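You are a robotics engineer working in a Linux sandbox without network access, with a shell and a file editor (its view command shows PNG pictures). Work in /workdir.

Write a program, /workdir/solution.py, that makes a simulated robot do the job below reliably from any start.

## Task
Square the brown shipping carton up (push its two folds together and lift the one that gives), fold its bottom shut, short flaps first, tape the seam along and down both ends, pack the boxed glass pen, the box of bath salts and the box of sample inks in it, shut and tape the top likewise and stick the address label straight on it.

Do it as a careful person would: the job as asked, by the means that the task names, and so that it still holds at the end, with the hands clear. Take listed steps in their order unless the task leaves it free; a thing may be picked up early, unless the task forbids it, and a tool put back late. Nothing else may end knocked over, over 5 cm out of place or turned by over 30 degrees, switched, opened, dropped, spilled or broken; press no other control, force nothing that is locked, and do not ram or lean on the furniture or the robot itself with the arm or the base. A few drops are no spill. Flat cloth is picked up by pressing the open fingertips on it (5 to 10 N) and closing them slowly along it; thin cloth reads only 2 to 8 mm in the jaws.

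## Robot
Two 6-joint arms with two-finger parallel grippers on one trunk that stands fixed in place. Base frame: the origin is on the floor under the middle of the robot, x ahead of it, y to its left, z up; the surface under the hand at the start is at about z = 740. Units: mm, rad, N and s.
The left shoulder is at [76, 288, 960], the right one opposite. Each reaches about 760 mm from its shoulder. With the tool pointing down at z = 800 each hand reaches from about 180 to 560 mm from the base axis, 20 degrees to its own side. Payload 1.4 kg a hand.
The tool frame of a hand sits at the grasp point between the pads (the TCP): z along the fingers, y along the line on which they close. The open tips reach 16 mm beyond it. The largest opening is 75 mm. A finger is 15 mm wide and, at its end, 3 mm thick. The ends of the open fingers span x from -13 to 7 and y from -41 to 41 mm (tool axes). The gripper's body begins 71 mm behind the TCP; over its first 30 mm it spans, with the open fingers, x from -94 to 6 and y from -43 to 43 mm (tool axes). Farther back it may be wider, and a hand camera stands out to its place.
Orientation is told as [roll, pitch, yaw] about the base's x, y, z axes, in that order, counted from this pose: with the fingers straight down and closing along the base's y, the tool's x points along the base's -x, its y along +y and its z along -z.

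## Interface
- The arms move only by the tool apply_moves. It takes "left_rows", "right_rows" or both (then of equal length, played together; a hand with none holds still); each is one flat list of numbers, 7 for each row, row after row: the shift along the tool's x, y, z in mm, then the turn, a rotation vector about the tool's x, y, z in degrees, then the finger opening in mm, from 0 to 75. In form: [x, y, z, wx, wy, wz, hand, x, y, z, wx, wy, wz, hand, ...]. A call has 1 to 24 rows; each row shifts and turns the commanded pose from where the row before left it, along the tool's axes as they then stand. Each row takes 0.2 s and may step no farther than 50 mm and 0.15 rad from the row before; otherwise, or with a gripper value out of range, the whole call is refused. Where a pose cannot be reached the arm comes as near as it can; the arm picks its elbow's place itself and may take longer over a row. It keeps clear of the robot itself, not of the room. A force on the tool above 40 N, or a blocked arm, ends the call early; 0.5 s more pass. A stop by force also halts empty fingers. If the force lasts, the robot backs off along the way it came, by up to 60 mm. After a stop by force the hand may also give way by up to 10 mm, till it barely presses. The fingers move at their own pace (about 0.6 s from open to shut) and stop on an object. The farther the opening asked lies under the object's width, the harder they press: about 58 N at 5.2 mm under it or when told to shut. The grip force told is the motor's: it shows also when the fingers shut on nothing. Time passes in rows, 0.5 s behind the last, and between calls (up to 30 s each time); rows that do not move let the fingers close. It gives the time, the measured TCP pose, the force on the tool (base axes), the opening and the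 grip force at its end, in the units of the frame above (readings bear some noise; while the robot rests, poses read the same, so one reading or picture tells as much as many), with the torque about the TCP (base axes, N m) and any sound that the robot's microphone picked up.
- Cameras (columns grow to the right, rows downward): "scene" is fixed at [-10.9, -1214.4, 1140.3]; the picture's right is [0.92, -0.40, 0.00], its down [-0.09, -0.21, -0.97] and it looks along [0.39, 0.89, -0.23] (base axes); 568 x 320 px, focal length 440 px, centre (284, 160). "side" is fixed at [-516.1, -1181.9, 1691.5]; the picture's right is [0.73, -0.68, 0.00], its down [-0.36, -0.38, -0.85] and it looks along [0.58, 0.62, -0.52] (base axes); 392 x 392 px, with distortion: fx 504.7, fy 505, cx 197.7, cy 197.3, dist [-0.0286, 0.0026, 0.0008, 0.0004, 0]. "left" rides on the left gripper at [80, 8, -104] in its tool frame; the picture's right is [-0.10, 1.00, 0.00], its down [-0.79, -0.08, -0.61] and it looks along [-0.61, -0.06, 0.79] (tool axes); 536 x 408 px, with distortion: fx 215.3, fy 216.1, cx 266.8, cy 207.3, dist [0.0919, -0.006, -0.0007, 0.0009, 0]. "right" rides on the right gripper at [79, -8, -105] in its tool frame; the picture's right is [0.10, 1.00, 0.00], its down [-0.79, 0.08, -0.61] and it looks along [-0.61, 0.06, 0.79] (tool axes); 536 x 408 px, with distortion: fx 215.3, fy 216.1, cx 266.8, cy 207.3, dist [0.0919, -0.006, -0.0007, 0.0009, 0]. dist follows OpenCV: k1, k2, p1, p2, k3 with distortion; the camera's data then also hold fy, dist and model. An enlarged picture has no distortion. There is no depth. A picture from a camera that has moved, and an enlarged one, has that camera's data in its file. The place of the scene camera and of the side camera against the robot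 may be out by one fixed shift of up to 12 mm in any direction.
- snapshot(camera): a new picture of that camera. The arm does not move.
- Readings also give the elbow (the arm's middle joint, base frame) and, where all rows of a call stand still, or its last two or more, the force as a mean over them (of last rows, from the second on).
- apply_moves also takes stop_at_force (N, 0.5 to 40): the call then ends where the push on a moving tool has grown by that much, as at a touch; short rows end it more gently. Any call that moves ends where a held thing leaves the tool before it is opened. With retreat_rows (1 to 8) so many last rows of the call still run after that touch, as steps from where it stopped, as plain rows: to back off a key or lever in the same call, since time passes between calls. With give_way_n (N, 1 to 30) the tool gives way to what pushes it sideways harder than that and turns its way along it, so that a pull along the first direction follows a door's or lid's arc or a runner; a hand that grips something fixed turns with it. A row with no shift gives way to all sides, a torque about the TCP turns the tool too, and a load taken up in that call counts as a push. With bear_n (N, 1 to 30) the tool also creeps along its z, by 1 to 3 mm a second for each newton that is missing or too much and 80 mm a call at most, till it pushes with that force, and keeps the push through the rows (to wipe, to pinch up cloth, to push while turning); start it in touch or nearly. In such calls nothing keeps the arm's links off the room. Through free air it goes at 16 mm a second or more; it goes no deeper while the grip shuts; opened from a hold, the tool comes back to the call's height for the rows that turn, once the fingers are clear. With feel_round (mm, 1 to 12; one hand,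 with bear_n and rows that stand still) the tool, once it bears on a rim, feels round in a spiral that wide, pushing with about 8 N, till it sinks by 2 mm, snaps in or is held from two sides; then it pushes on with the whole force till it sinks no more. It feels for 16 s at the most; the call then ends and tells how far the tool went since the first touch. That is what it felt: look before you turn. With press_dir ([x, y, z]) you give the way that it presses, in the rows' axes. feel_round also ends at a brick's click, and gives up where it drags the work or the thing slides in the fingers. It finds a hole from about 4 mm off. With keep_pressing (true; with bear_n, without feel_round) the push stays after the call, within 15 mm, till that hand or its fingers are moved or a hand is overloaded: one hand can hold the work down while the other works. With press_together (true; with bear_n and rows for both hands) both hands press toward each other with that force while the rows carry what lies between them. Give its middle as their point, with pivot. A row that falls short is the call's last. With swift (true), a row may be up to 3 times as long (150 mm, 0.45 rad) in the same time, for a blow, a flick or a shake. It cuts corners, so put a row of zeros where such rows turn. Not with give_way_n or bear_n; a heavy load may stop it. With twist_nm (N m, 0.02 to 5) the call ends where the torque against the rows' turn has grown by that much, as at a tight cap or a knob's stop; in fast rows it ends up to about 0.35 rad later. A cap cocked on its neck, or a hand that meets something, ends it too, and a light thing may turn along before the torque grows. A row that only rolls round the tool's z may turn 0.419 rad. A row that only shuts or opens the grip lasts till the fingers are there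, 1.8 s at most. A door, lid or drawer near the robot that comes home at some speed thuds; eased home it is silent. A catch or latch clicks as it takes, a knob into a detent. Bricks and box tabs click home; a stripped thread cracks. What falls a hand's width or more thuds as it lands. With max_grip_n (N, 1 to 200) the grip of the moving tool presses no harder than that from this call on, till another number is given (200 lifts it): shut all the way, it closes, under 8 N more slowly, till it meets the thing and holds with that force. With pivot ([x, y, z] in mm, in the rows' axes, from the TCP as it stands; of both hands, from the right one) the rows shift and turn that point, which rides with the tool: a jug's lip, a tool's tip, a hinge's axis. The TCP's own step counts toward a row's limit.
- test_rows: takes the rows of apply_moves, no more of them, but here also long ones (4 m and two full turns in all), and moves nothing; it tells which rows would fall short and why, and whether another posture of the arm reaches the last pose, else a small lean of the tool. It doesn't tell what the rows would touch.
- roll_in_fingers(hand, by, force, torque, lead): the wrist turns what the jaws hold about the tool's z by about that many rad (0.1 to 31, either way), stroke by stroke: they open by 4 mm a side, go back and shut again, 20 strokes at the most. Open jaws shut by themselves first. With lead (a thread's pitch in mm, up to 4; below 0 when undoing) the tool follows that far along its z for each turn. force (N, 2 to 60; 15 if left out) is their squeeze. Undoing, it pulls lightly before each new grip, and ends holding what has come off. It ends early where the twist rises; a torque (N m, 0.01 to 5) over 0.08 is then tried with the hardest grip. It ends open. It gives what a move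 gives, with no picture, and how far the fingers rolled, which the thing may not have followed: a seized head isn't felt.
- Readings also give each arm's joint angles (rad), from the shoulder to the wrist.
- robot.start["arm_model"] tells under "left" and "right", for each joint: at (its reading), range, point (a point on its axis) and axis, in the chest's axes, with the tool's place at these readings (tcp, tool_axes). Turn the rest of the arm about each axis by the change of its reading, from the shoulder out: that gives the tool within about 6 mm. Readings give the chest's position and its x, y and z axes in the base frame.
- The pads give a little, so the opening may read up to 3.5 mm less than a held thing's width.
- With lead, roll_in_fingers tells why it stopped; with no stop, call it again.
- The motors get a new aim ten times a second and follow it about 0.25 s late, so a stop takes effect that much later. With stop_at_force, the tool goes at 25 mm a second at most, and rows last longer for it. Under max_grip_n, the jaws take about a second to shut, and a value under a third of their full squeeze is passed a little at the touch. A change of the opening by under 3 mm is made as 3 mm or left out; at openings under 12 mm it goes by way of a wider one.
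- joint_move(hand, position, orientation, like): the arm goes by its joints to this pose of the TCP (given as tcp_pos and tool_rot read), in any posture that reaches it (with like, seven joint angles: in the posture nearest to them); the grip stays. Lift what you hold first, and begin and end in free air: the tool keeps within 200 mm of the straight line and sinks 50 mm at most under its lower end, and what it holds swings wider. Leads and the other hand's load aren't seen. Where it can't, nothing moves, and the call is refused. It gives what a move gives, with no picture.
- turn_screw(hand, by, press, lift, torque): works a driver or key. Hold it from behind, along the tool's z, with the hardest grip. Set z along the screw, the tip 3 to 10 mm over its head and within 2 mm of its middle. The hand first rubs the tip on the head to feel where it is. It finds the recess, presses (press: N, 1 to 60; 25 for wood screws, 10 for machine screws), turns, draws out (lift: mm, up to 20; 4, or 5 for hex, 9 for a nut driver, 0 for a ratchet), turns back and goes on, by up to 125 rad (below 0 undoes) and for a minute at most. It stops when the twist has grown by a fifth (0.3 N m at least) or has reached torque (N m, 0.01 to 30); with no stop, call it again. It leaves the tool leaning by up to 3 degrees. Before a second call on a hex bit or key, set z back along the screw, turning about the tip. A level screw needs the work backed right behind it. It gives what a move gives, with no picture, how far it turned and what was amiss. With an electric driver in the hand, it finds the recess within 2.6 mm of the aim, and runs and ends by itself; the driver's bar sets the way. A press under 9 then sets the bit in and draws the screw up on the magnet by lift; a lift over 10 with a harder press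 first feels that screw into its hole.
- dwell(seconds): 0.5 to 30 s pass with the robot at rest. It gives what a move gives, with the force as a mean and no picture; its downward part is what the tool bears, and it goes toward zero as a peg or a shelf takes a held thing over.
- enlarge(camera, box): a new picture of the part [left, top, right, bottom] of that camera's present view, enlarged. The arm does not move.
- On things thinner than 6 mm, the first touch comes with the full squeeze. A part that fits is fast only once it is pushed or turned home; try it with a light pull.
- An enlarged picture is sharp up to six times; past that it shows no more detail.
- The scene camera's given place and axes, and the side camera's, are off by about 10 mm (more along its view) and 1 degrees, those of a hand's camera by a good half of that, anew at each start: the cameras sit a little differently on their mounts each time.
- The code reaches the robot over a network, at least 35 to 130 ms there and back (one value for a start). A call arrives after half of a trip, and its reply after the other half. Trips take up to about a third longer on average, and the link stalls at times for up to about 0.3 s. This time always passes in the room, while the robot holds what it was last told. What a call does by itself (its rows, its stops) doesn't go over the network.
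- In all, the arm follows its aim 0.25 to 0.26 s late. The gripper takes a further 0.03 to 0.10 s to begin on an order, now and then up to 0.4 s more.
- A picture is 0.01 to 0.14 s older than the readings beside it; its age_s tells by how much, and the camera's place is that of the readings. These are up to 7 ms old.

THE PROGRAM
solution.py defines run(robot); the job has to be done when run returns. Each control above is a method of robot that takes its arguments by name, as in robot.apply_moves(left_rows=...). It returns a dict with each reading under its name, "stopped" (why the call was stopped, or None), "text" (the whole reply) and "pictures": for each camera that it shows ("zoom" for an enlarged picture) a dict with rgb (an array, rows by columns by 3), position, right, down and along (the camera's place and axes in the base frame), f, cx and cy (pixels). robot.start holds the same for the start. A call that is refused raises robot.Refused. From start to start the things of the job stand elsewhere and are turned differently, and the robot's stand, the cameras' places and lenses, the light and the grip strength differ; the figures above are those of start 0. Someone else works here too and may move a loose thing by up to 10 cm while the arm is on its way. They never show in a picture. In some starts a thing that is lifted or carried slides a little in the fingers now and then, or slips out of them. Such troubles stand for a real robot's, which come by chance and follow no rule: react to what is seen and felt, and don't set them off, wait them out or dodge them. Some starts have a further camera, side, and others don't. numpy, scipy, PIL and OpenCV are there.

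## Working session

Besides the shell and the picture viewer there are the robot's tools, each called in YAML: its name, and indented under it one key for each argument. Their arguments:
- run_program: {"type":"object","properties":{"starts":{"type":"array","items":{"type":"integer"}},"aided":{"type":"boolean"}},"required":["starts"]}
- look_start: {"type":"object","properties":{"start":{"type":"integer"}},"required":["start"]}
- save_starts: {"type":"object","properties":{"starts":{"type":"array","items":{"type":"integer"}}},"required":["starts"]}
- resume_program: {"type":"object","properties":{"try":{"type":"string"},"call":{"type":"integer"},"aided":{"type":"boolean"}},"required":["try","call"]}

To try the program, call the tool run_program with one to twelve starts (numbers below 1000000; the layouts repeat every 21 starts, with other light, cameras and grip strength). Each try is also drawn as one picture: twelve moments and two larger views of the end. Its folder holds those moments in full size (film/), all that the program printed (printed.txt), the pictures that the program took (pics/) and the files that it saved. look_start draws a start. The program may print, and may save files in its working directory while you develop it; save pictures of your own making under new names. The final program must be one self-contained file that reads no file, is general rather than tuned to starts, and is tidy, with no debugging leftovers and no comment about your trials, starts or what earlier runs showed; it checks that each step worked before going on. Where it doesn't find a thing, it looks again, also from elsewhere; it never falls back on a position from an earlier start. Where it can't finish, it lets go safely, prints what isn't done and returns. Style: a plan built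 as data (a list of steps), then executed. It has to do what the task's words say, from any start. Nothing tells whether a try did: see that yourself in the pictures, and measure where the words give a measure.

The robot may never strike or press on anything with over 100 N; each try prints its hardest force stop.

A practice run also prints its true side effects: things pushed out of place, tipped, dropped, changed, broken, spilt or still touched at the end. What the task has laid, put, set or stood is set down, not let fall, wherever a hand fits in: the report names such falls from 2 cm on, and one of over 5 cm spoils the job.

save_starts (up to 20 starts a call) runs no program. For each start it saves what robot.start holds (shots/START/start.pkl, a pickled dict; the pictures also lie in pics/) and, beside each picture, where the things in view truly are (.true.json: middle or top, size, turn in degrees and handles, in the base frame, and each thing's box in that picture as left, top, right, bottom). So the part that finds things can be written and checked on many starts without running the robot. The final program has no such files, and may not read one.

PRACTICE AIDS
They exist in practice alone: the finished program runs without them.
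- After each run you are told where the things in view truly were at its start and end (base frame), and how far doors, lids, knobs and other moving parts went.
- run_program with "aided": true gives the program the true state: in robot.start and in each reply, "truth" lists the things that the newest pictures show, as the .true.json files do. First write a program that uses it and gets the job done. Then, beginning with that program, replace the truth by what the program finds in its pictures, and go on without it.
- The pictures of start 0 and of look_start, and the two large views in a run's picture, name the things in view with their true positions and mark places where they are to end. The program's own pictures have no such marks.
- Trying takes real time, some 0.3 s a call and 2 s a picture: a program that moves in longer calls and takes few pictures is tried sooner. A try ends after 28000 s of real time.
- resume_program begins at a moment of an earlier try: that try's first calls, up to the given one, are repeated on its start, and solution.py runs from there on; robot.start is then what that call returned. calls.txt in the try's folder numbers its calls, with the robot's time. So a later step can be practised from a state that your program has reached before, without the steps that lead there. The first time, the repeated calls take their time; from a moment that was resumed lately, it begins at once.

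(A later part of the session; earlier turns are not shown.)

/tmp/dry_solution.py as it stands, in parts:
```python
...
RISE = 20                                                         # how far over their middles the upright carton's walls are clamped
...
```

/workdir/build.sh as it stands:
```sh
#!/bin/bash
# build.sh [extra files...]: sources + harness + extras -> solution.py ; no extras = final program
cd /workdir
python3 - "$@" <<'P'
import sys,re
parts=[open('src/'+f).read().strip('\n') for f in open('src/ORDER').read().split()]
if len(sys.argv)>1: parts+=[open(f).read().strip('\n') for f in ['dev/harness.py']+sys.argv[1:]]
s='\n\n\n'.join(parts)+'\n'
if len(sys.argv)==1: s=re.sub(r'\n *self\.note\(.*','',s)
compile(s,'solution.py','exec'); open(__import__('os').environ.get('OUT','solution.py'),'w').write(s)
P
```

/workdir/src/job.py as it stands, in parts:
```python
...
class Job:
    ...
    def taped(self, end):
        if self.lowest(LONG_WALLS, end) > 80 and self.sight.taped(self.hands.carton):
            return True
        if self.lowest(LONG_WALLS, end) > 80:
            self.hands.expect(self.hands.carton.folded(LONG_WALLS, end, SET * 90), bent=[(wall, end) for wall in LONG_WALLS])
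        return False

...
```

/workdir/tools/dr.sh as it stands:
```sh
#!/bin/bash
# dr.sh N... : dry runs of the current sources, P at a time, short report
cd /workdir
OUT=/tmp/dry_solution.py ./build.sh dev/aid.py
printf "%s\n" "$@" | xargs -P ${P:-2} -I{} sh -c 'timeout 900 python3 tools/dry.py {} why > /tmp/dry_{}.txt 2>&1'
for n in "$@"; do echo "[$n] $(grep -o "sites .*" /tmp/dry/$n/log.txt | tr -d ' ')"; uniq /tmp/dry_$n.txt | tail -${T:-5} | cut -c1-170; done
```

```bash
cd /workdir; cat src/job.py
```

```text
# ----------------------------------------------------------------------------------------------------------------------
# The job
# ----------------------------------------------------------------------------------------------------------------------

TAPING_GRASPS = [gun_grasp(True, lean) for lean in (-12, -6, 0)]
GUN_CHOICES = {(False, 30): 0, (False, 22): 0.5, (False, 14): 2, (False, 6): 5, (True, -12): 0, (True, -24): 0.3, (True, 0): 0.3, (True, 10): 2,
               (False, 35): 3, (False, 30, 10): 3, (False, 35, 12): 6, (False, 35, 20): 10, (False, 38, 26): 16, (False, 35, -12): 6}
GUN_GRASPS = [gun_grasp(*choice) for choice in GUN_CHOICES], list(GUN_CHOICES.values())
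IDEAL_SITES = {SIDE: (410, -200, -5), BOTTOM: (430, -170, 3), TOP: (450, -165, 3)}
SLANTS = (40, 33)                                                 # by how much the carton may be turned for taping
SHIFTS = np.array(sorted(np.mgrid[-120:121:15, -120:76:15, 0:1].reshape(3, -1).T, key=lambda shift: np.hypot(shift[0], 1.3 * shift[1])))
TURNED_SHIFTS = (SHIFTS[:, None] + np.outer([0, -8, 8], Z)).reshape(-1, 3)
UNSEEN = [Box(pose(), [0, -1100, 0], [1200, 500, TABLE + 80]), Box(pose(), [-300, 420, 0], [1200, 600, 2000]),
          Box(pose([550, 0, TABLE], rot(Y, 22)), [0, -650, 0], [300, 20, 310])]           # kept clear of till the room is known


NO_ROOM = "there is no room to work in"


def shut(carton):
    return carton.folded(WALLS, carton.up, 90)


def roomiest(sites, suits, leeways=(9, 4, 0)):
    """The first of these sites that suits even if the carton misses it by as much as may be."""
    misses = np.array([[1, 0.6, -0.25], [1, 0.6, 0.25], [-1, -0.6, 0], [0, 0, 0]])
    return first((site for leeway in leeways for site in sites if all(map(suits, site + leeway * misses))), NO_ROOM)


class Job:
    """For each step, a method that does it and one that tells whether it is done."""

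    def __init__(self, robot):
        rig = self.rig = Rig(robot)
        self.calibration, self.sight, self.hands = Calibration(rig), Sight(rig), Handling(rig)
        self.carrying = Carrying(rig, self.sight)
        self.packing, self.taping, self.labelling = Packing(rig, self.carrying), Taping(rig, self.hands), Labelling(rig, self.hands)
        self.goods = {thing.name: thing for thing in (boxed("pen", "purple", [200, 44, 33], 1.0), boxed("bath salts", "yellow", [100, 55, 40], 2.0),
                                                      boxed("inks", "teal", [80, 52, 45], 1.5))}
        self.gun, self.label = Gun(), Label()
        self.sites, self.slants = {}, {}                           # where the carton is squared and each end closed, how it is taped
        self.stands, self.landings = {}, {}                        # where it can be tumbled, where it shall be when an end has come up
        self.moved, self.packed, self.label_laid, self.attempt = set(), set(), False, 0
        rig.obstacles["unseen"] = UNSEEN

    def see_carton(self):
        """The carton, looked at anew if it has been touched."""
        hands = self.hands
        if hands.guesses:
            hands.place_carton(self.sight.measure(hands.guesses, hands.bent))
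            hands.guesses = []
        return hands.carton

    # Getting to know the place

    def find_mounts(self):
        for arm in self.rig.arms:
            if not arm.mounted and not arm.find_mount(self.rig.look(arm)):
                arm.find_mount(self.sight.scan(arm.name, (250, 600), (-400, 100)))

    def mounts_found(self):
        return all(arm.mounted for arm in self.rig.arms)

    def calibrate(self):
        rig, calibration = self.rig, self.calibration
        for arm in (rig.right, rig.left):
            calibration.add(rig.look(arm))
        for arm in (rig.right, rig.left):
            rig.park(rig.other(arm))
            for _ in range(14):
                if calibration.count(arm) >= 8:
                    break
                view = calibration.next_view(arm) if calibration.views else None
                if view is None:
                    calibration.add(self.sight.scan(arm.name, (250, 700), (-500, 50)))
                else:
                    rig.travel(arm, view)
                    calibration.add(rig.look(arm))

    def calibrated(self):
        return all(self.calibration.count(arm) >= 7 for arm in self.rig.arms)

    def survey(self):
        sight = self.sight
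        pictures = self.calibration.pictures() + [sight.scan(*area) for area in AREAS[:4]]
        carton = lying_carton(self.calibration.carton, 2)
        sight.table = table = find_table(pictures, carton.corners()[:, 0].min())
        self.rig.obstacles["room"] = room_boxes(table, first([find_board(pictures, table)], "the board with the instructions is not found"))
        for thing in [self.label, self.gun, *self.goods.values()]:
            sight.search(thing, pictures)
        self.hands.place_carton(carton)
        self.calibration.views.clear()
        del self.rig.obstacles["unseen"]

    def surveyed(self):
        return self.hands.carton is not None

    # Making room

    def plan_taping(self, carton, grasps=TAPING_GRASPS):
        for grasp in grasps:
            with self.rig.right.supposing(**load_of(self.gun, grasp), grip=self.gun.width), self.rig.without(self.gun.name):
                strip = self.taping.plan(shut(carton), grasp)
            if strip:
                return strip
        return None

    def plan_closing(self, carton):
        """How to fold the long flaps, where the seam can be taped as well; or None."""
        return self.plan_taping(carton) and self.hands.plan_folding(carton.folded(SHORT_WALLS, carton.up, 90), LONG_WALLS)

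    def suits_lying(self, carton):
        """Whether the carton can be squared and stood up from where it lies."""
        hands = self.hands
        return (self.sight.on_table(carton.frame[:3, 3], 70) and hands.plan_bending(carton, raising(2))
                and hands.plan_bending(carton, overbending(64)) and self.plan_tumble(carton, BOTTOM, 3))

    def suits_closing(self, carton, slant, leeway):
        """Whether the standing carton can be closed at its site, also if it stands a little nearer or farther."""
        hands, slanted = self.hands, [carton.at([carton.site[0] + off, carton.site[1], slant]) for off in (0, -leeway, leeway)]
        return (self.sight.on_table(carton.frame[:3, 3], 90) and hands.has_room([carton, *slanted], 10) and all(map(self.plan_taping, slanted))
                and (carton.up == BOTTOM or self.labelling.plan(shut(slanted[0]), self.label.frame))
                and hands.plan_push(carton, slanted[0]) and hands.plan_folding(carton, SHORT_WALLS) and self.plan_closing(slanted[0]))

    def suits_turning(self, carton):
        """Whether the carton, with its bottom shut, can be stood upright from where it lies."""
        return self.plan_turn(carton, carton.at(carton.site, TOP))

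    def handover_spots(self, thing):
        """Places where a box may be set down for the right hand, and how awkward they are for it."""
        spots = np.array([thing.lying(x, y, yaw) for x in range(240, 541, 20) for y in range(-40, 181, 20) for yaw in range(0, 360, 15)])
        spots = spots[self.carrying.room_at(thing, spots) > 10]
        return spots, self.carrying.rate(self.rig.right, thing, spots, packing_grasps(thing)).min(axis=1)

    def suits_packing(self, carton, spots):
        """Whether the right hand can pack the carton at its site, with so many places beside it to take each box from."""
        with self.rig.without(carton=carton.boxes()):
            return self.sight.on_table(carton.frame[:3, 3], 85) and self.hands.has_room([carton], 10) and all(
                (self.handover_spots(thing)[1] < 10).sum() >= spots and self.packing.plan(carton, thing, packing_grasps(thing)[0])
                for thing in self.goods.values())

    def choose_sites(self):
        """Chooses where the carton shall lie and stand, as if the gun and the goods were out of the way."""
        tube, sites, stands = Carton(np.eye(4)), self.sites, self.stands
        tray = tube.folded(WALLS, BOTTOM, 90)
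        with self.rig.without(self.gun.name, *self.goods):
            for up, carton in ((TOP, tray), (BOTTOM, tube)):
                choices = ((site, slant, leeway) for leeway in (12, 0) for site in IDEAL_SITES[up] + SHIFTS for slant in SLANTS)
                sites[up], self.slants[up], _ = first((c for c in choices if self.suits_closing(carton.at(c[0], up), *c[1:])), NO_ROOM)
            choices = (site for spots in (14, 2) for site in sites[TOP] + SHIFTS[:90] if self.suits_packing(tray.at(site, TOP), spots))
            self.landings = {BOTTOM: sites[BOTTOM], TOP: first(choices, NO_ROOM)}
            stands[TOP] = roomiest(self.landings[TOP] + TURNED_SHIFTS, lambda site: self.suits_turning(tray.at(site, SIDE)))
            stands[BOTTOM] = roomiest(sites[BOTTOM] + TURNED_SHIFTS, lambda site: self.plan_tumble(tray.at(site, BOTTOM), TOP, 1))
            sites[SIDE] = roomiest(IDEAL_SITES[SIDE] + TURNED_SHIFTS[:300], lambda site: self.suits_lying(tube.at(site, SIDE)), (16, 9, 3))

    def sites_chosen(self):
        return SIDE in self.sites

    def crowding(self, thing, frames):
        """For frames of a thing, by how many mm it reaches into the space that the hands need round the carton."""
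        frames, balls, (xs, ys, _) = np.reshape(frames, (-1, 4, 4)), thing.balls(), np.transpose([*self.sites.values(), *self.stands.values(), *self.landings.values()])
        space = Box(pose(), [-500, ys.min() - 330, 0], [xs.max() + 180, ys.max() + 300, 2000])
        centres = balls[:, :3] @ frames[:, :3, :3].transpose(0, 2, 1) + frames[:, None, :3, 3]
        return np.maximum((balls[:, 3] - space.distance(centres)).max(axis=1), 0)

    def crowding_goods(self):
        return [thing for thing in self.goods.values() if thing.name not in self.moved and self.crowding(thing, thing.frame) > 0]

    def move_goods(self, thing, spots, costs, dragging):
        """The left hand takes a box to the best of these spots. Tells whether it can."""
        choices = np.array([(flipped, lean, roll) for flipped in (0, 1) for lean in range(-40, 41, 10) for roll in (0, -8, 8, -15, 15)])
        grasps, awkward = [box_grasp(thing, *choice) for choice in choices], np.abs(choices) ** [1, 1, 3] @ [0, 0.05, 0.007]
        if dragging and (self.carrying.rate(self.rig.left, thing, thing.frame, grasps) + awkward).min() > 12:
            self.carrying.drag(self.rig.left, thing, grasps, awkward)
        return self.carrying.move(self.rig.left, thing, grasps, awkward, spots, costs)

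    def clear_goods(self):
        while self.crowding_goods():
            for dragging, thing in product((False, True), sorted(self.crowding_goods(), key=lambda thing: -thing.frame[1, 3])):
                spots = np.array([thing.lying(x, y, yaw) for x in range(240, 661, 30) for y in range(100, 431, 25) for yaw in range(0, 360, 30)])
                if self.move_goods(thing, spots, self.crowding(thing, spots) / 3 - spots[:, 1, 3] / 60 + thing.span(spots, X) / 60, dragging):
                    self.moved.add(thing.name)
                    break
            else:
                raise Trouble("the goods cannot be moved out of the way")

    def goods_clear(self):
        return not self.crowding_goods()

    def lay_gun_ready(self):
        """Lays the gun out of the way and so that the right hand can take it in the grasp for taping."""
        gun, right = self.gun, self.rig.right
        spots = np.array([gun.lying(x, y, yaw) for x in range(300, 661, 30) for y in range(-800, -439, 30) for yaw in range(0, 360, 12)])
        costs = self.carrying.rate(right, gun, spots, TAPING_GRASPS).max(axis=1) + self.crowding(gun, spots) / 3
        if not self.carrying.move(right, gun, *GUN_GRASPS, spots, costs):
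            raise Trouble("the tape gun cannot be laid ready")
        self.moved.add(gun.name)

    def gun_ready(self):
        gun = self.gun
        within_reach = np.isfinite(self.carrying.rate(self.rig.right, gun, gun.frame, TAPING_GRASPS)).all()
        return within_reach and (gun.name in self.moved or not self.crowding(gun, gun.frame))

    def return_gun(self):
        spots = [nudged(self.gun.home, [x, y, yaw]) for x in (0, -12, 12) for y in (0, -12, 12) for yaw in (0, -8, 8)]
        costs = np.array([sum(gap(spot, self.gun.home)) for spot in spots])
        if not self.carrying.move(self.rig.right, self.gun, *GUN_GRASPS, spots, costs):
            raise Trouble("the tape gun cannot be put back")

    def gun_returned(self):
        return self.gun.home is None or np.less(gap(self.gun.frame, self.gun.home), (28, 15)).all()

    # Squaring the carton, and turning it

    def slide(self):
        self.hands.expect(self.hands.carton)
        carton = self.see_carton()
        goal = lying_carton(bed_of(carton.copy(corner=90).at(self.sites[SIDE])), carton.corner)
        self.hands.slide(first([self.hands.plan_slide(carton, goal)], "the hands cannot slide the carton"))

    def slid(self):
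        carton = self.see_carton()
        near = np.less(gap(bed_of(carton), bed_of(carton.copy(corner=90).at(self.sites[SIDE]))), np.multiply([20, 6], 1 + self.attempt / 2)).all()
        return near and self.suits_lying(lying_carton(bed_of(carton), 90))

    def bend(self, phases):
        carton = self.see_carton()
        self.hands.bend(first([self.hands.plan_bending(carton, phases(carton.corner))], "the hands cannot reach the carton's folds"))

    def open_up(self):
        if self.see_carton().corner < 8 and not self.slid():
            self.slide()
        self.bend(raising)

    def opened_up(self):
        return self.see_carton().corner > 50

    def square(self):
        self.bend(overbending if self.opened_up() else raising)

    def squared(self):
        return self.see_carton().corner > 85

    def slanted(self, end):
        return np.r_[self.sites[end][:2], self.slants[end]]

    def arrange(self, planner, site):
        """Pushes the standing carton to a site, and gives the planner's plan for it there."""
        for attempt in range(5):
            carton = self.see_carton()
            plan = (np.abs(carton.site - site) < np.multiply([20, 20, 7], 1 + attempt / 2)).all() and planner(carton)
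            if plan:
                return plan
            if (np.abs(carton.site - site) < [6, 6, 3]).all():
                break
            pushes = (self.hands.plan_push(carton, carton.at(site + shift)) for shift in SHIFTS[:13])
            self.hands.push(first(pushes, "the hands cannot turn the carton"))
        raise Trouble("the carton does not come to where the hands can work on it")

    def plan_turn(self, carton, goal):
        return self.sight.on_table(np.array([carton.frame, goal.frame])[:, :3, 3], [[65], [85]]).all() and self.hands.plan_tumble(carton, goal)

    def plan_tumble(self, carton, toward, choices=13):
        """How to give the carton the next quarter turn toward having an end uppermost, or None."""
        stand, landing = self.stands[toward], self.landings[toward]
        if carton.up == SIDE:
            sites = [*np.linspace(landing, stand, int(np.linalg.norm(landing - stand) / 20), False), *stand + SHIFTS[:choices]]
            goals = (carton.at(site, toward) for site in sites)
        else:
            goals = (goal for site in stand + SHIFTS[:choices] for goal in [carton.at(site, SIDE)] if toward == BOTTOM or self.suits_turning(goal))
        return next(filter(None, (self.plan_turn(carton, goal) for goal in goals)), None)

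    def turn_over(self, up):
        """Tumbles the carton by quarter turns till this end of it is uppermost."""
        for _ in range(2):
            carton, planner = self.see_carton(), partial(self.plan_tumble, toward=up)
            if carton.up == SIDE and not self.squared():
                self.square()
            elif carton.up == SIDE:
                self.hands.tumble(first([planner(carton)], "the hands cannot turn the carton over"))
            elif carton.up != up:
                self.hands.tumble(self.arrange(planner, self.stands[carton.up]))

    def turned_over(self, up):
        return self.see_carton().up == up

    # Closing an end

    def lowest(self, walls, end):
        """The angle of the less folded of two flaps."""
        return min(self.see_carton().flaps[wall, end] for wall in walls)

    def fold_short_flaps(self, end):
        self.hands.fold(self.arrange(partial(self.hands.plan_folding, walls=SHORT_WALLS), self.sites[end]))

    def short_flaps_folded(self, end):
        return self.lowest(SHORT_WALLS, end) > 82

    def fold_long_flaps(self, end):
        plan = self.arrange(self.plan_closing, self.slanted(end))
        if not self.hands.fold(plan):
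            self.fold_short_flaps(end)

    def long_flaps_folded(self, end):
        return self.lowest(LONG_WALLS, end) > 40

    def tape(self, end):
        rig, gun = self.rig, self.gun
        if not self.long_flaps_folded(end):
            self.fold_long_flaps(end)
        if not self.gun_ready():
            self.lay_gun_ready()
        self.carrying.take(rig.right, gun, self.arrange(self.plan_taping, self.slanted(end)).grasp)
        for _ in range(2):
            self.carrying.regard(rig.right)
            strip = first([self.plan_taping(self.hands.carton, [gun.grasp])], "the gun cannot be drawn over the carton")
            rig.travel(rig.right, strip.start)
        self.taping.tape(strip, shut(self.hands.carton))
        self.carrying.set_down(rig.right, gun.frame)

    def taped(self, end):
        if self.lowest(LONG_WALLS, end) > 80 and self.sight.taped(self.hands.carton):
            return True
        if self.lowest(LONG_WALLS, end) > 80:
            self.hands.expect(self.hands.carton.folded(LONG_WALLS, end, SET * 90), bent=[(wall, end) for wall in LONG_WALLS])
        return False

    # Packing and labelling

    def pack(self, name):
        thing, right, carrying = self.goods[name], self.rig.right, self.carrying
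        grasps = packing_grasps(thing)
        self.arrange(partial(self.packing.plan, thing=thing, grasp=grasps[0]), self.landings[TOP])
        if carrying.rate(right, thing, thing.frame, grasps).min() > 10:
            if not self.move_goods(thing, *self.handover_spots(thing), True):
                raise Trouble(f"the left hand cannot pass the {name} to the right one")
        carrying.take(right, thing, grasps[carrying.rate(right, thing, thing.frame, grasps).argmin()])
        self.packing.lower(self.hands.carton, thing)
        self.hands.expect(self.hands.carton)
        if self.sight.inside(right, thing, self.hands.carton):
            self.packed.add(name)
        else:
            self.sight.search(thing)

    def is_packed(self, name):
        return name in self.packed

    def stick_label(self):
        rig, label, labelling = self.rig, self.label, self.labelling
        if self.label_laid and self.label_on_carton() is None:
            self.sight.search(label)
            self.label_laid = False
        if not self.label_laid:
            self.arrange(partial(labelling.plan, label=label.frame), self.slanted(TOP))
            rig.park(rig.right)
            self.sight.inspect(rig.left, label)
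            plan = first([labelling.plan(self.hands.carton, label.frame)], "the label cannot be reached")
            labelling.take(plan.take)
            self.label_laid = True
            labelling.lay(plan.lay, plan.pin)
        carton = self.hands.carton
        self.hands.expect(carton)
        labelling.dab(first([labelling.plan_dabbing(carton, seam_of(carton) @ LABEL_SPOT)], "the label cannot be pressed on"))

    def label_on_carton(self):
        """By how many degrees the label on the carton is askew, or None where it isn't seen there."""
        spot = seam_of(self.see_carton()) @ LABEL_SPOT
        for arm, elevations in product(self.rig.arms[::-1], ((60, 88), (40, 65))):
            frame = found_near(self.label, [self.rig.watch(arm, self.label.marks(spot)[0].corners(), (180, 260), elevations)], spot, 30)
            self.note("label seen", frame is not None and gap(frame, spot))
            if frame is not None:
                return gap(frame, spot)[1]
        return None

    def labelled(self):
        askew = self.label_on_carton() if self.label_laid else None
        return askew is not None and askew < 10

    def let_go(self):
        self.carrying.recover()

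    def hands_empty(self):
        return not self.carrying.loads

    def clear_hands(self):
        for arm in self.rig.arms:
            self.rig.park(arm)

    def hands_clear(self):
        return all(np.abs(arm.q - PARKED[arm.name]).max() < 0.3 for arm in self.rig.arms)


Step = namedtuple("Step", "name do done arguments", defaults=[()])
TRIES = 5


def closing(name, end):
    return [Step(f"fold the short flaps of the {name}", Job.fold_short_flaps, Job.short_flaps_folded, [end]),
            Step(f"fold the long flaps of the {name}", Job.fold_long_flaps, Job.long_flaps_folded, [end]),
            Step(f"tape the {name}", Job.tape, Job.taped, [end])]


TIDYING = [Step("set down what the hands hold", Job.let_go, Job.hands_empty),
           Step("put the tape gun back", Job.return_gun, Job.gun_returned),
           Step("take the hands clear", Job.clear_hands, Job.hands_clear)]
PLAN = [Step("find how the cameras sit on the hands", Job.find_mounts, Job.mounts_found),
        Step("find the carton and calibrate the arms on it", Job.calibrate, Job.calibrated),
        Step("find the table and the things on it", Job.survey, Job.surveyed),
        Step("choose where to work", Job.choose_sites, Job.sites_chosen),
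        Step("move the goods out of the way", Job.clear_goods, Job.goods_clear),
        Step("lay the tape gun ready", Job.lay_gun_ready, Job.gun_ready),
        Step("slide the flat carton to its site", Job.slide, Job.slid),
        Step("push the carton's folds together", Job.open_up, Job.opened_up),
        Step("square the carton", Job.square, Job.squared),
        Step("stand the carton bottom up", Job.turn_over, Job.turned_over, [BOTTOM]),
        *closing("bottom", BOTTOM),
        Step("stand the carton upright", Job.turn_over, Job.turned_over, [TOP]),
        *(Step(f"pack the {name}", Job.pack, Job.is_packed, [name]) for name in SEATS),
        *closing("top", TOP),
        Step("stick the label on", Job.stick_label, Job.labelled)]


def work(job, step):
    """Does a step until its check is passed. Tells whether it was."""
    troubled = False
    for attempt in range(TRIES + 1):
        try:
            if troubled:
                job.carrying.recover()
            job.attempt, job.rig.squeeze, troubled = attempt, 1.5 * attempt * troubled, False
            if step.done(job, *step.arguments):
                return True
            if attempt < TRIES:
                step.do(job, *step.arguments)
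        except Exception as trouble:
            print(f"{step.name}: {trouble}")
            troubled = True
    return False


def run(robot):
    job, undone = Job(robot), list(PLAN)
    while undone and work(job, undone[0]):
        undone.pop(0)
    undone += [step for step in TIDYING if not work(job, step)]
    print("Not done: " + "; ".join(step.name for step in undone) if undone else "Done.")
```

```bash
cd /workdir; time T=6 tools/dr.sh 9 2
```

```text
[9] sites{1:[480,-135,3],-1:[475,-170,3],0:[470.0,-200.0,-5.0]}{1:33,-1:40}{1:[480.0,-195.0,3.0],-1:[475.0,-170.0,3.0]}[480-1953]
Done.
9 dry: robot s 1112 cpu s 151
[2] sites{1:[420,-165,3],-1:[415,-170,3],0:[335.0,-245.0,3.0]}{1:33,-1:40}{1:[360.0,-240.0,11.0],-1:[415.0,-185.0,3.0]}[420-1653]
stand the carton bottom up: the hands cannot turn the carton over
Done.
2 dry: robot s 1075 cpu s 118
real	2m31.916s
user	4m21.741s
sys	0m6.879s
```

```bash
cd /workdir; cat dev/aid.py; cat build.sh; cat tools/lg.sh
```

```text
# ---- development: logging, checkpoints, truth as a safety net ----
RESUME=None; STOP_AFTER=None; AID=True; JOB=None; PEEK=True
TK={'pen':'pen','bath salts':'bath_salts','inks':'sample_inks','tape gun':'red_tape_gun','label':'address_label'}
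def carton_of(t):
    if 'c' in t: return flat(*t['c']['centre'][:2],t['c']['yaw'])
    w=t.get('c_back_wall') or t['c_right_wall']; yaw=heading(-np.array(w['axis']))-90
    T=flat(*w['pivot'][:2],yaw); return T@pose([-265 if 'c_back_wall' in t else -115,0,0])
def aided(): return bool(TAP.truth) and not globals().get('DRY') and hasattr(JOB,'G')
def tframe(th,like=None):
    t=TAP.truth.get(TK[th.name])
    if t is None: return None
    f=JOB.G@pose(t['centre'],rot(Z,t['yaw']+90*(th.name=='label')))
    if like is not None and th.name!='tape gun' and f[:3,0]@like[:3,0]<0: f=nudged(f,[0,0,180])
    return f
def brief(c): return f"{c.site.round(1).tolist()} up{c.frame[2,2]:.2f} c{c.corner:.1f} "+' '.join(str([int(round(c.flaps[w,e])) for w in WALLS]).replace(' ','') for e in (-1,1))
def _note(self,tag,*more):
    if globals().get('DRY'): return
    rig=JOB.rig; t=TAP.truth.get('address_label')
    log('  .',tag,*[np.round(np.array(m,float),1).tolist() for m in more],*[f"{a.name[0]}{apply(a.tool,TIP)-apply(a.target,TIP)}" for a in rig.arms],'|',brief(truth_carton(G=JOB.G)) if aided() else '',
        *([t['centre'],t['yaw'],t['tilt'],t['foot_top_z']] if t and isinstance(self,Labelling) else []))
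    if PEEK and tag in ('arrived','label taken','laid','pinned','dabbed','lowered'):
        for a in rig.arms: rig.look(a)
for _c in (Handling,Taping,Packing,Labelling,Job): _c.note=_note
def record(kind,**d):
    os.makedirs('cases',exist_ok=True); dump(dict(kind=kind,G=getattr(JOB,'G',None),truth=TAP.truth,others={k:v for k,v in JOB.rig.obstacles.items()},table=JOB.sight.table,**d),f'cases/{TAP.n:04d}_{kind}.pkl')
def wrap_method(cls,name):
    def deco(f):
        real=getattr(cls,name); setattr(cls,name,lambda self,*a,**k: f(real,self,*a,**k))
    return deco
@wrap_method(Sight,'measure')
def _(real,self,guesses,flaps=()):
    n=len(LOOKS); t0=time.process_time()
    if aided() and AID:
        pictures=[self.rig.watch(arm,guesses[0].corners(),(290,400),(40,75)) for arm in self.rig.arms]
        c=self.carton_in(pictures,guesses)
        if c: c.flaps.update({flap:flap_angle(pictures,c,flap) for flap in flaps})
    else:
        try: c=real(self,guesses,flaps)
        except Trouble: c=None
    t=truth_carton(G=JOB.G) if aided() else None
    record('carton',looks=LOOKS[n:],guesses=guesses,flaps=flaps,found=c,true=t)
    log('  seen',c and brief(c),f'cpu{time.process_time()-t0:.0f}')
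    if t is not None:
        ok=c is not None and c.up==t.up and np.abs(c.site-t.site).max()<8 and abs(c.corner-t.corner)<4 and max(abs(c.flaps[k]-t.flaps[k]) for k in t.flaps)<8
        log('  true',brief(t),'' if ok else 'BAD')
        if not ok and AID: c=t.at(t.site) if abs(t.frame[2,2]-t.up)<.02 else t
    if c is None: raise Trouble('the carton is not found')
    return c
def _against_truth(self,thing,what):
    f=tframe(thing,thing.frame) if aided() else None
    if f is None: return log('  '+what,thing.name,thing.frame[:2,3],round(heading(thing.frame[:,0])))
    d=inv(f)@thing.frame; bad=np.linalg.norm(d[:2,3])>9 or abs(heading(d[:,0]))>6
    log('  '+what,thing.name,thing.frame[:2,3],round(heading(thing.frame[:,0])),'err',d[:3,3],round(heading(d[:,0]),1),'tilt',TAP.truth[TK[thing.name]]['tilt'],'BAD'*int(bad))
    if bad and AID and TAP.truth[TK[thing.name]]['n']==TAP.n: self.place(thing,thing.lying(*f[:2,3],heading(f[:,0])))
@wrap_method(Sight,'search')
def _(real,self,thing,pictures=()):
    n=len(LOOKS); before=thing.frame
    try: real(self,thing,pictures)
    except Trouble:
        log('  search FAILED',thing.name)
        if not (aided() and AID): raise
        f=tframe(thing); self.place(thing,thing.lying(*f[:2,3],heading(f[:,0])))
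    record('search',looks=[p.n for p in pictures]+LOOKS[n:],name=thing.name,before=before,found=thing.frame); _against_truth(self,thing,'search')
@wrap_method(Sight,'relook')
def _(real,self,arm,thing):
    n=len(LOOKS); before=thing.frame; r=real(self,arm,thing)
    record('relook',looks=LOOKS[n:n+1],name=thing.name,before=before,found=thing.frame); _against_truth(self,thing,f'relook {int(r)}'); return r
@wrap_method(Sight,'grasp_of')
def _(real,self,arm,thing):
    n=len(LOOKS); g=real(self,arm,thing); old=thing.grasp if thing.seen_grasp is None else thing.seen_grasp; record('grasp',looks=LOOKS[n:],name=thing.name,before=old,found=g)
    t=TAP.truth.get(TK[thing.name]) if aided() else None; d=None if g is None else inv(g)@old
    log('  grasp0' if thing.seen_grasp is None else '  grasp',thing.name,*(['unseen'] if g is None else [d[:3,3],np.degrees(logm(d[:3,:3]))]),'w',arm.width,*(['true-old',apply(JOB.G,t['centre'])-(arm.tool@inv(thing.grasp))[:3,3],t['tilt']] if t else []))
    return g
@wrap_method(Sight,'taped')
def _(real,self,carton):
    n=len(LOOKS); r=real(self,carton); record('taped',looks=LOOKS[n:],carton=carton,found=r); log('  taped',r); return r or (aided() and AID)
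@wrap_method(Sight,'inside')
def _(real,self,arm,thing,carton):
    n=len(LOOKS); r=real(self,arm,thing,carton); record('inside',looks=LOOKS[n:],carton=carton,name=thing.name,before=thing.frame,found=r)
    f=tframe(thing) if aided() else None
    if f is None: log('  inside',thing.name,r); return r
    d=inv(floor_of(truth_carton(G=JOB.G)))@f; log('  inside',thing.name,r,d[:3,3],round(wrap(heading(d[:,0]),180)),TAP.truth[TK[thing.name]]['tilt'])
    return (np.abs(d[:2,3]).max()<75 and d[2,3]<100) if AID else r
@wrap_method(Job,'survey')
def _(real,self):
    self.G=self.calibration.carton@inv(carton_of(TAP.truth)) if TAP.truth else np.eye(4)
    log('  calib',self.calibration.place,*[a.errors[:11] for a in self.rig.arms]); real(self)
    log('  table',self.sight.table[:2,3],round(heading(self.sight.table[:,0]),1),'board',self.rig.obstacles['room'][0].frame[:2,3])
@wrap_method(Job,'choose_sites')
def _(real,self):
    real(self); log('  sites',{k:v.tolist() for k,v in self.sites.items()},self.slants,{k:v.tolist() for k,v in self.stands.items()},self.landings[TOP])
@wrap_method(Job,'labelled')
def _(real,self):
    r=real(self)
    if self.label_laid: log('  labelled',r,TAP.truth.get('address_label'))
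    return r
_print0=print
def print(*a,**k):
    e=sys.exc_info()[1]
    if 'file' not in k and 'TAP' in globals(): log('PRINT',*a,*(['@','>'.join(f.name for f in traceback.extract_tb(e.__traceback__)[1:])] if e else []))
    if 'file' not in k and e is not None and not isinstance(e,(Trouble,StopIteration)) and sys._getframe(1).f_code.co_name=='work': raise e
    _print0(*a,**k)
_work0=work
def work(job,step):
    k=(PLAN+TIDYING).index(step); log('STEP',k,step.name); t0=time.process_time(); ok=_work0(job,step)
    log('  end',ok,f'cpu{time.process_time()-t0:.0f}'); job.next=k+1
    if k>=2: job.calibration.views=[]
    if ok and k>=2 and not globals().get('DRY'): checkpoint(job,f's{k+1}')
    if (not ok and STOP_ON_FAIL) or k==STOP_AFTER: raise StopIteration
    return ok
STOP_ON_FAIL=True
_run0=run; _Job0=Job.__init__
def run(robot):
    global JOB
    job=begin(robot,RESUME)
    for steps in (PLAN,TIDYING): steps[:]=[s._replace(do=getattr(Job,s.do.__name__),done=getattr(Job,s.done.__name__)) for s in steps]
    def init(self,robot):
        global JOB
        JOB=self
        if job: self.slants={}; self.stands={}; self.landings={}; self.attempt=0; vars(self).update(vars(job)); vars(self.carrying).setdefault('lost',[])
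        else: _Job0(self,robot)
    Job.__init__=init
    if job:
        _w=globals()['work']; globals()['work']=lambda j,s: (PLAN+TIDYING).index(s)<job.next or _w(j,s)
    try: _run0(TAP)
    except StopIteration: print('stopped after step',JOB.next-1)
    except Exception: print(traceback.format_exc()[-900:])
#!/bin/bash
# build.sh [extra files...]: sources + harness + extras -> solution.py ; no extras = final program
cd /workdir
python3 - "$@" <<'P'
import sys,re
parts=[open('src/'+f).read().strip('\n') for f in open('src/ORDER').read().split()]
if len(sys.argv)>1: parts+=[open(f).read().strip('\n') for f in ['dev/harness.py']+sys.argv[1:]]
s='\n\n\n'.join(parts)+'\n'
if len(sys.argv)==1: s=re.sub(r'\n *self\.note\(.*','',s)
compile(s,'solution.py','exec'); open(__import__('os').environ.get('OUT','solution.py'),'w').write(s)
P
#!/bin/bash
# lg.sh RUNGLOB FROMSTEP [lines]: log lines from a step on
for d in /workdir/runs/$1; do echo "== $(basename $d)"; sed -n "/STEP $2 /,\$p" $d/log.txt | grep -v "CHECKP\|end True" | sed 's/\[0,0,0,0\]/-/g; s/  */ /g; s/up-\?0.00/u0/' | uniq -f2 | cut -c1-${W:-170} | head -${3:-40}; done
```

```bash
cd /workdir
./build.sh dev/aid.py
```

```text
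(no output)
```

run_program:
  starts: [1,5,6,7]
  aided: true

```text
start 1: the program ran to its end; ended at 321 s after 207 calls; force stops 0; side effects: none; picture: runs/076_start1/film.png
truly, at the start (base frame, mm): brown shipping carton middle [493.0, -267.0, 742.0], turned -90.0 degrees; boxed glass pen middle [414.0, 174.0, 756.0], turned -82.0 degrees; brown shipping carton inside top [443.0, -267.0, 818.0], turned -90.0 degrees; box of bath salts middle [540.0, 165.0, 760.0], turned 107.0 degrees; box of sample inks middle [438.0, -63.0, 762.0], turned 173.0 degrees; address label middle [650.0, 15.0, 815.0], turned -82.0 degrees; brown shipping carton left bottom flap middle [403.0, -226.0, 748.0], turned to 0.0 degrees (shut 90.0, open 0.0); brown shipping carton front bottom flap middle [399.0, -266.0, 742.0], turned to 0.0 degrees (shut 90.0, open 0.0); brown shipping carton left wall middle [493.0, -227.0, 748.0], turned to 2.0 degrees (shut 90.0, open 0.0); brown shipping carton back bottom flap middle [398.0, -416.0, 751.0], turned to 0.0 degrees (shut 90.0, open 0.0); brown shipping carton left top flap middle [583.0, -227.0, 748.0], turned to 0.0 degrees (shut 90.0, open 0.0); brown shipping carton right bottom flap middle [402.0, -456.0, 744.0], turned to -0.0 degrees (shut 90.0, open 0.0); brown shipping carton back wall middle [492.0, -417.0, 751.0], turned to 178.0 degrees (shut 90.0, open 0.0); label feeder middle [675.0, 18.0, 777.0], turned -82.0 degrees; brown shipping carton front top flap middle [587.0, -267.0, 742.0], turned to 0.0 degrees (shut 90.0, open 0.0); brown shipping carton right wall middle [492.0, -457.0, 744.0], turned to 2.0 degrees (shut 90.0, open 0.0)
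truly, at the end (base frame, mm): boxed glass pen middle [357.0, 270.0, 756.0], turned -89.0 degrees; brown shipping carton inside top [443.0, -267.0, 818.0], turned -90.0 degrees; box of bath salts middle [472.0, 298.0, 760.0], turned -89.0 degrees; box of sample inks middle [595.0, 295.0, 762.0], turned -180.0 degrees; address label middle [650.0, 15.0, 815.0], turned -82.0 degrees; red tape gun middle [482.0, -642.0, 769.0], turned 13.0 degrees; brown shipping carton right bottom flap middle [402.0, -456.0, 744.0], turned to -0.0 degrees (shut 90.0, open 0.0); brown shipping carton right wall middle [492.0, -457.0, 744.0], turned to 2.0 degrees (shut 90.0, open 0.0); brown shipping carton back bottom flap middle [398.0, -416.0, 751.0], turned to 0.0 degrees (shut 90.0, open 0.0); brown shipping carton back wall middle [492.0, -417.0, 751.0], turned to 178.0 degrees (shut 90.0, open 0.0); brown shipping carton back top flap middle [586.0, -417.0, 751.0], turned to 0.0 degrees (shut 90.0, open 0.0); leaflet middle [795.0, -459.0, 873.0], turned -90.0 degrees; brown shipping carton front bottom flap middle [399.0, -266.0, 742.0], turned to 0.0 degrees (shut 90.0, open 0.0); brown shipping carton front top flap middle [587.0, -267.0, 742.0], turned to 0.0 degrees (shut 90.0, open 0.0); brown shipping carton left bottom flap middle [403.0, -226.0, 748.0], turned to 0.0 degrees (shut 90.0, open 0.0)
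truly, parts that move: brown shipping carton left bottom flap turns from 90 (shut) to 0 (open) degrees: 0 at the start, 0 to 0 on the way, 0 at the end; brown shipping carton front bottom flap turns from 90 (shut) to 0 (open) degrees: 0 at the start, 0 to 0 on the way, 0 at the end; brown shipping carton left wall turns from 90 (shut) to 0 (open) degrees: 2 at the start, 2 to 2 on the way, 2 at the end; brown shipping carton back bottom flap turns from 90 (shut) to 0 (open) degrees: 0 at the start, 0 to 0 on the way, 0 at the end; brown shipping carton left top flap turns from 90 (shut) to 0 (open) degrees: 0 at the start, 0 to 0 on the way, 0 at the end; brown shipping carton right bottom flap turns from 90 (shut) to 0 (open) degrees: -0 at the start, -0 to -0 on the way, -0 at the end; brown shipping carton back wall turns from 90 (shut) to 0 (open) degrees: 178 at the start, 178 to 178 on the way, 178 at the end; brown shipping carton front top flap turns from 90 (shut) to 0 (open) degrees: 0 at the start, 0 to 0 on the way, 0 at the end
lay the tape gun ready: the tape gun does not stay where it is seen
lay the tape gun ready: the tape gun does not stay where it is seen
lay the tape gun ready: the tape gun does not stay where it is seen
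lay the tape gun ready: the tape gun does not stay where it is seen
lay the tape gun ready: the tape gun does not stay where it is seen
stopped after step 5

start 5: the program ran to its end; ended at 1939 s after 1171 calls; force stops 0; side effects: none; picture: runs/076_start5/film.png
truly, at the start (base frame, mm): brown shipping carton middle [441.0, -193.0, 742.0], turned -90.0 degrees; boxed glass pen middle [455.0, 187.0, 756.0], turned 81.0 degrees; brown shipping carton inside top [391.0, -193.0, 818.0], turned -90.0 degrees; box of bath salts middle [607.0, 89.0, 760.0], turned 140.0 degrees; box of sample inks middle [484.0, -17.0, 762.0], turned 144.0 degrees; address label middle [646.0, -72.0, 815.0], turned -80.0 degrees; brown shipping carton left bottom flap middle [351.0, -153.0, 748.0], turned to 0.0 degrees (shut 90.0, open 0.0); brown shipping carton front bottom flap middle [347.0, -193.0, 742.0], turned to 0.0 degrees (shut 90.0, open 0.0); brown shipping carton left wall middle [441.0, -153.0, 748.0], turned to 2.0 degrees (shut 90.0, open 0.0); brown shipping carton back bottom flap middle [346.0, -343.0, 751.0], turned to 0.0 degrees (shut 90.0, open 0.0); brown shipping carton back wall middle [440.0, -343.0, 751.0], turned to 178.0 degrees (shut 90.0, open 0.0); brown shipping carton right bottom flap middle [350.0, -383.0, 744.0], turned to -0.0 degrees (shut 90.0, open 0.0); brown shipping carton left top flap middle [531.0, -153.0, 748.0], turned to 0.0 degrees (shut 90.0, open 0.0); brown shipping carton front top flap middle [534.0, -194.0, 742.0], turned to 0.0 degrees (shut 90.0, open 0.0); brown shipping carton right wall middle [440.0, -383.0, 744.0], turned to 2.0 degrees (shut 90.0, open 0.0); brown shipping carton back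 top flap middle [534.0, -343.0, 751.0], turned to 0.0 degrees (shut 90.0, open 0.0)
truly, at the end (base frame, mm): brown shipping carton middle [420.0, -193.0, 798.0], turned -66.0 degrees; boxed glass pen middle [399.0, -205.0, 764.0], turned 114.0 degrees; brown shipping carton inside top [350.0, -225.0, 748.0], turned -66.0 degrees; box of bath salts middle [341.0, -233.0, 767.0], turned -68.0 degrees; box of sample inks middle [337.0, -233.0, 810.0], turned -155.0 degrees; address label middle [646.0, -72.0, 815.0], turned -80.0 degrees; brown shipping carton front top flap middle [421.0, -193.0, 891.0], turned to -1.3 degrees (shut 90.0, open 0.0); brown shipping carton back top flap middle [282.0, -263.0, 891.0], turned to -0.9 degrees (shut 90.0, open 0.0); brown shipping carton right top flap middle [383.0, -300.0, 849.0], turned to 91.0 degrees (shut 90.0, open 0.0); brown shipping carton left top flap middle [321.0, -156.0, 850.0], turned to 89.4 degrees (shut 90.0, open 0.0); brown shipping carton left wall middle [304.0, -121.0, 797.0], turned to 87.4 degrees (shut 90.0, open 0.0); brown shipping carton right wall middle [400.0, -334.0, 797.0], turned to 87.4 degrees (shut 90.0, open 0.0); brown shipping carton back wall middle [283.0, -262.0, 797.0], turned to 92.6 degrees (shut 90.0, open 0.0); brown shipping carton front bottom flap middle [386.0, -209.0, 742.0], turned to 89.9 degrees (shut 90.0, open 0.0); brown shipping carton right bottom flap middle [383.0, -300.0, 746.0], turned to 89.7 degrees (shut 90.0, open 0.0); brown shipping carton back bottom flap middle [318.0, -247.0, 742.0], turned to 89.9 degrees (shut 90.0, open 0.0)
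truly, parts that move: brown shipping carton left bottom flap turns from 90 (shut) to 0 (open) degrees: 0 at the start, 0 to 144.6 on the way, 89.7 at the end; brown shipping carton front bottom flap turns from 90 (shut) to 0 (open) degrees: 0 at the start, -1 to 90.3 on the way, 89.9 at the end; brown shipping carton left wall turns from 90 (shut) to 0 (open) degrees: 2 at the start, 2 to 135 on the way, 87.4 at the end; brown shipping carton back bottom flap turns from 90 (shut) to 0 (open) degrees: 0 at the start, -1 to 90.3 on the way, 89.9 at the end; brown shipping carton back wall turns from 90 (shut) to 0 (open) degrees: 178 at the start, 45 to 178 on the way, 92.6 at the end; brown shipping carton right bottom flap turns from 90 (shut) to 0 (open) degrees: -0 at the start, -0 to 150.3 on the way, 89.7 at the end; brown shipping carton left top flap turns from 90 (shut) to 0 (open) degrees: 0 at the start, 0 to 147.8 on the way, 89.4 at the end; brown shipping carton front top flap turns from 90 (shut) to 0 (open) degrees: 0 at the start, -1.3 to 9.7 on the way, -1.3 at the end
tape the bottom: the tape does not stick
pack the bath salts: something is in the way of the bath salts
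fold the long flaps of the top: the carton does not come to where the hands can work on it
fold the long flaps of the top: the carton does not come to where the hands can work on it
fold the long flaps of the top: the carton does not come to where the hands can work on it
fold the long flaps of the top: the carton does not come to where the hands can work on it
fold the long flaps of the top: the carton does not come to where the hands can work on it
stopped after step 18

start 6: the program ran to its end; ended at 593 s after 318 calls; force stops 0; side effects: none; picture: runs/076_start6/film.png
truly, at the start (base frame, mm): brown shipping carton middle [482.0, -117.0, 742.0], turned -86.0 degrees; boxed glass pen middle [393.0, 162.0, 756.0], turned -112.0 degrees; brown shipping carton inside top [432.0, -120.0, 818.0], turned -86.0 degrees; box of bath salts middle [511.0, 323.0, 760.0], turned -104.0 degrees; box of sample inks middle [547.0, 114.0, 762.0], turned -52.0 degrees; address label middle [663.0, 167.0, 815.0], turned -115.0 degrees; brown shipping carton left bottom flap middle [389.0, -83.0, 748.0], turned to 0.0 degrees (shut 90.0, open 0.0); brown shipping carton front bottom flap middle [388.0, -123.0, 742.0], turned to 0.0 degrees (shut 90.0, open 0.0); brown shipping carton left wall middle [479.0, -77.0, 748.0], turned to 2.0 degrees (shut 90.0, open 0.0); brown shipping carton back bottom flap middle [398.0, -273.0, 751.0], turned to 0.0 degrees (shut 90.0, open 0.0); brown shipping carton right bottom flap middle [405.0, -313.0, 744.0], turned to -0.0 degrees (shut 90.0, open 0.0); brown shipping carton back wall middle [492.0, -266.0, 751.0], turned to 178.0 degrees (shut 90.0, open 0.0); brown shipping carton left top flap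 middle [568.0, -71.0, 748.0], turned to 0.0 degrees (shut 90.0, open 0.0); label feeder middle [686.0, 156.0, 777.0], turned -115.0 degrees; brown shipping carton front top flap middle [575.0, -110.0, 742.0], turned to 0.0 degrees (shut 90.0, open 0.0); brown shipping carton right wall middle [495.0, -307.0, 744.0], turned to 2.0 degrees (shut 90.0, open 0.0)
truly, at the end (base frame, mm): brown shipping carton middle [361.0, -259.0, 871.0], turned -31.0 degrees; boxed glass pen middle [361.0, 425.0, 756.0], turned -90.0 degrees; brown shipping carton inside top [401.0, -193.0, 921.0], turned -31.0 degrees; box of bath salts middle [511.0, 323.0, 760.0], turned -104.0 degrees; box of sample inks middle [628.0, 420.0, 762.0], turned -1.0 degrees; address label middle [663.0, 167.0, 815.0], turned -115.0 degrees; brown shipping carton back bottom flap middle [446.0, -131.0, 965.0], turned to 1.1 degrees (shut 90.0, open 0.0); brown shipping carton front bottom flap middle [373.0, -238.0, 957.0], turned to 38.5 degrees (shut 90.0, open 0.0); brown shipping carton back wall middle [446.0, -131.0, 871.0], turned to 92.6 degrees (shut 90.0, open 0.0); brown shipping carton left bottom flap middle [336.0, -155.0, 924.0], turned to 88.8 degrees (shut 90.0, open 0.0); brown shipping carton right bottom flap middle [472.0, -234.0, 925.0], turned to 87.8 degrees (shut 90.0, open 0.0); brown shipping carton back top flap middle [446.0, -132.0, 778.0], turned to 1.7 degrees (shut 90.0, open 0.0); brown shipping carton left wall middle [304.0, -134.0, 871.0], turned to 87.4 degrees (shut 90.0, open 0.0); brown shipping carton right wall middle [504.0, -255.0, 871.0], turned to 87.4 degrees (shut 90.0, open 0.0); brown shipping carton left top flap middle [304.0, -134.0, 782.0],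 turned to 0.5 degrees (shut 90.0, open 0.0); brown shipping carton front top flap middle [361.0, -258.0, 778.0], turned to 1.1 degrees (shut 90.0, open 0.0)
truly, parts that move: brown shipping carton left bottom flap turns from 90 (shut) to 0 (open) degrees: 0 at the start, 0 to 147.1 on the way, 88.8 at the end; brown shipping carton front bottom flap turns from 90 (shut) to 0 (open) degrees: 0 at the start, 0 to 67.5 on the way, 38.5 at the end; brown shipping carton left wall turns from 90 (shut) to 0 (open) degrees: 2 at the start, 2 to 135 on the way, 87.4 at the end; brown shipping carton back bottom flap turns from 90 (shut) to 0 (open) degrees: 0 at the start, 0 to 14.1 on the way, 1.1 at the end; brown shipping carton right bottom flap turns from 90 (shut) to 0 (open) degrees: -0 at the start, -0 to 145.7 on the way, 87.8 at the end; brown shipping carton back wall turns from 90 (shut) to 0 (open) degrees: 178 at the start, 45 to 178 on the way, 92.6 at the end; brown shipping carton left top flap turns from 90 (shut) to 0 (open) degrees: 0 at the start, 0 to 0.5 on the way, 0.5 at the end; brown shipping carton front top flap turns from 90 (shut) to 0 (open) degrees: 0 at the start, 0 to 9.3 on the way, 1.1 at the end
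fold the long flaps of the bottom: the hands cannot turn the carton
fold the long flaps of the bottom: the hands cannot turn the carton
fold the long flaps of the bottom: the hands cannot turn the carton
fold the long flaps of the bottom: the hands cannot turn the carton
stopped after step 11

start 7: the program ran to its end; ended at 1724 s after 1155 calls; force stops 0; side effects: none; picture: runs/076_start7/film.png
truly, at the start (base frame, mm): brown shipping carton middle [513.0, -252.0, 742.0], turned -68.0 degrees; boxed glass pen middle [379.0, 36.0, 756.0], turned -112.0 degrees; brown shipping carton inside top [467.0, -270.0, 818.0], turned -68.0 degrees; box of bath salts middle [510.0, -34.0, 760.0], turned 12.0 degrees; box of sample inks middle [633.0, 122.0, 762.0], turned 91.0 degrees; address label middle [616.0, -28.0, 815.0], turned -89.0 degrees; brown shipping carton left bottom flap middle [414.0, -249.0, 748.0], turned to 0.0 degrees (shut 90.0, open 0.0); brown shipping carton front bottom flap middle [426.0, -287.0, 742.0], turned to 0.0 degrees (shut 90.0, open 0.0); brown shipping carton left wall middle [498.0, -214.0, 748.0], turned to 2.0 degrees (shut 90.0, open 0.0); brown shipping carton back bottom flap middle [483.0, -426.0, 751.0], turned to 0.0 degrees (shut 90.0, open 0.0); brown shipping carton left top flap middle [581.0, -180.0, 748.0], turned to 0.0 degrees (shut 90.0, open 0.0); brown shipping carton front top flap middle [600.0, -216.0, 742.0], turned to 0.0 degrees (shut 90.0, open 0.0); brown shipping carton back wall middle [570.0, -390.0, 751.0], turned to 178.0 degrees (shut 90.0, open 0.0); brown shipping carton right bottom flap middle [502.0, -462.0, 744.0], turned to -0.0 degrees (shut 90.0, open 0.0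); brown shipping carton back top flap middle [657.0, -355.0, 751.0], turned to 0.0 degrees (shut 90.0, open 0.0); label feeder middle [642.0, -27.0, 777.0], turned -89.0 degrees
truly, at the end (base frame, mm): brown shipping carton middle [521.0, -117.0, 797.0], turned -59.0 degrees; boxed glass pen middle [494.0, -133.0, 764.0], turned 121.0 degrees; brown shipping carton inside top [455.0, -156.0, 748.0], turned -59.0 degrees; box of bath salts middle [444.0, -168.0, 767.0], turned 121.0 degrees; box of sample inks middle [443.0, -159.0, 810.0], turned -150.0 degrees; address label middle [616.0, -28.0, 815.0], turned -89.0 degrees; brown shipping carton back top flap middle [423.0, -177.0, 853.0], turned to 90.3 degrees (shut 90.0, open 0.0); brown shipping carton left top flap middle [416.0, -89.0, 849.0], turned to 90.6 degrees (shut 90.0, open 0.0); brown shipping carton back wall middle [390.0, -197.0, 797.0], turned to 90.6 degrees (shut 90.0, open 0.0); brown shipping carton front top flap middle [489.0, -137.0, 853.0], turned to 90.1 degrees (shut 90.0, open 0.0); brown shipping carton right top flap middle [496.0, -225.0, 849.0], turned to 90.0 degrees (shut 90.0, open 0.0); brown shipping carton left wall middle [396.0, -57.0, 797.0], turned to 89.4 degrees (shut 90.0, open 0.0); brown shipping carton back bottom flap middle [423.0, -177.0, 742.0], turned to 90.0 degrees (shut 90.0, open 0.0); brown shipping carton right wall middle [515.0, -257.0, 797.0], turned to 89.4 degrees (shut 90.0, open 0.0); brown shipping carton left bottom flap middle [416.0, -89.0, 745.0], turned to 89.7 degrees (shut 90.0, open 0.0); brown shipping carton front bottom flap middle [489.0, -137.0, 742.0], turned to 90.0 degrees (shut 90.0, open 0.0)
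truly, parts that move: brown shipping carton left bottom flap turns from 90 (shut) to 0 (open) degrees: 0 at the start, 0 to 152.6 on the way, 89.7 at the end; brown shipping carton front bottom flap turns from 90 (shut) to 0 (open) degrees: 0 at the start, 0 to 90.4 on the way, 90 at the end; brown shipping carton left wall turns from 90 (shut) to 0 (open) degrees: 2 at the start, 2 to 135 on the way, 89.4 at the end; brown shipping carton back bottom flap turns from 90 (shut) to 0 (open) degrees: 0 at the start, 0 to 90.4 on the way, 90 at the end; brown shipping carton left top flap turns from 90 (shut) to 0 (open) degrees: 0 at the start, 0 to 149.5 on the way, 90.6 at the end; brown shipping carton front top flap turns from 90 (shut) to 0 (open) degrees: 0 at the start, -2.3 to 90.3 on the way, 90.1 at the end; brown shipping carton back wall turns from 90 (shut) to 0 (open) degrees: 178 at the start, 45 to 178 on the way, 90.6 at the end; brown shipping carton right bottom flap turns from 90 (shut) to 0 (open) degrees: -0 at the start, -0 to 147.4 on the way, 89.7 at the end
tape the bottom: a move has been stopped short
tape the top: a move has been stopped short
stick the label on: the carton does not come to where the hands can work on it
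stick the label on: the carton does not come to where the hands can work on it
stopped after step 20
```

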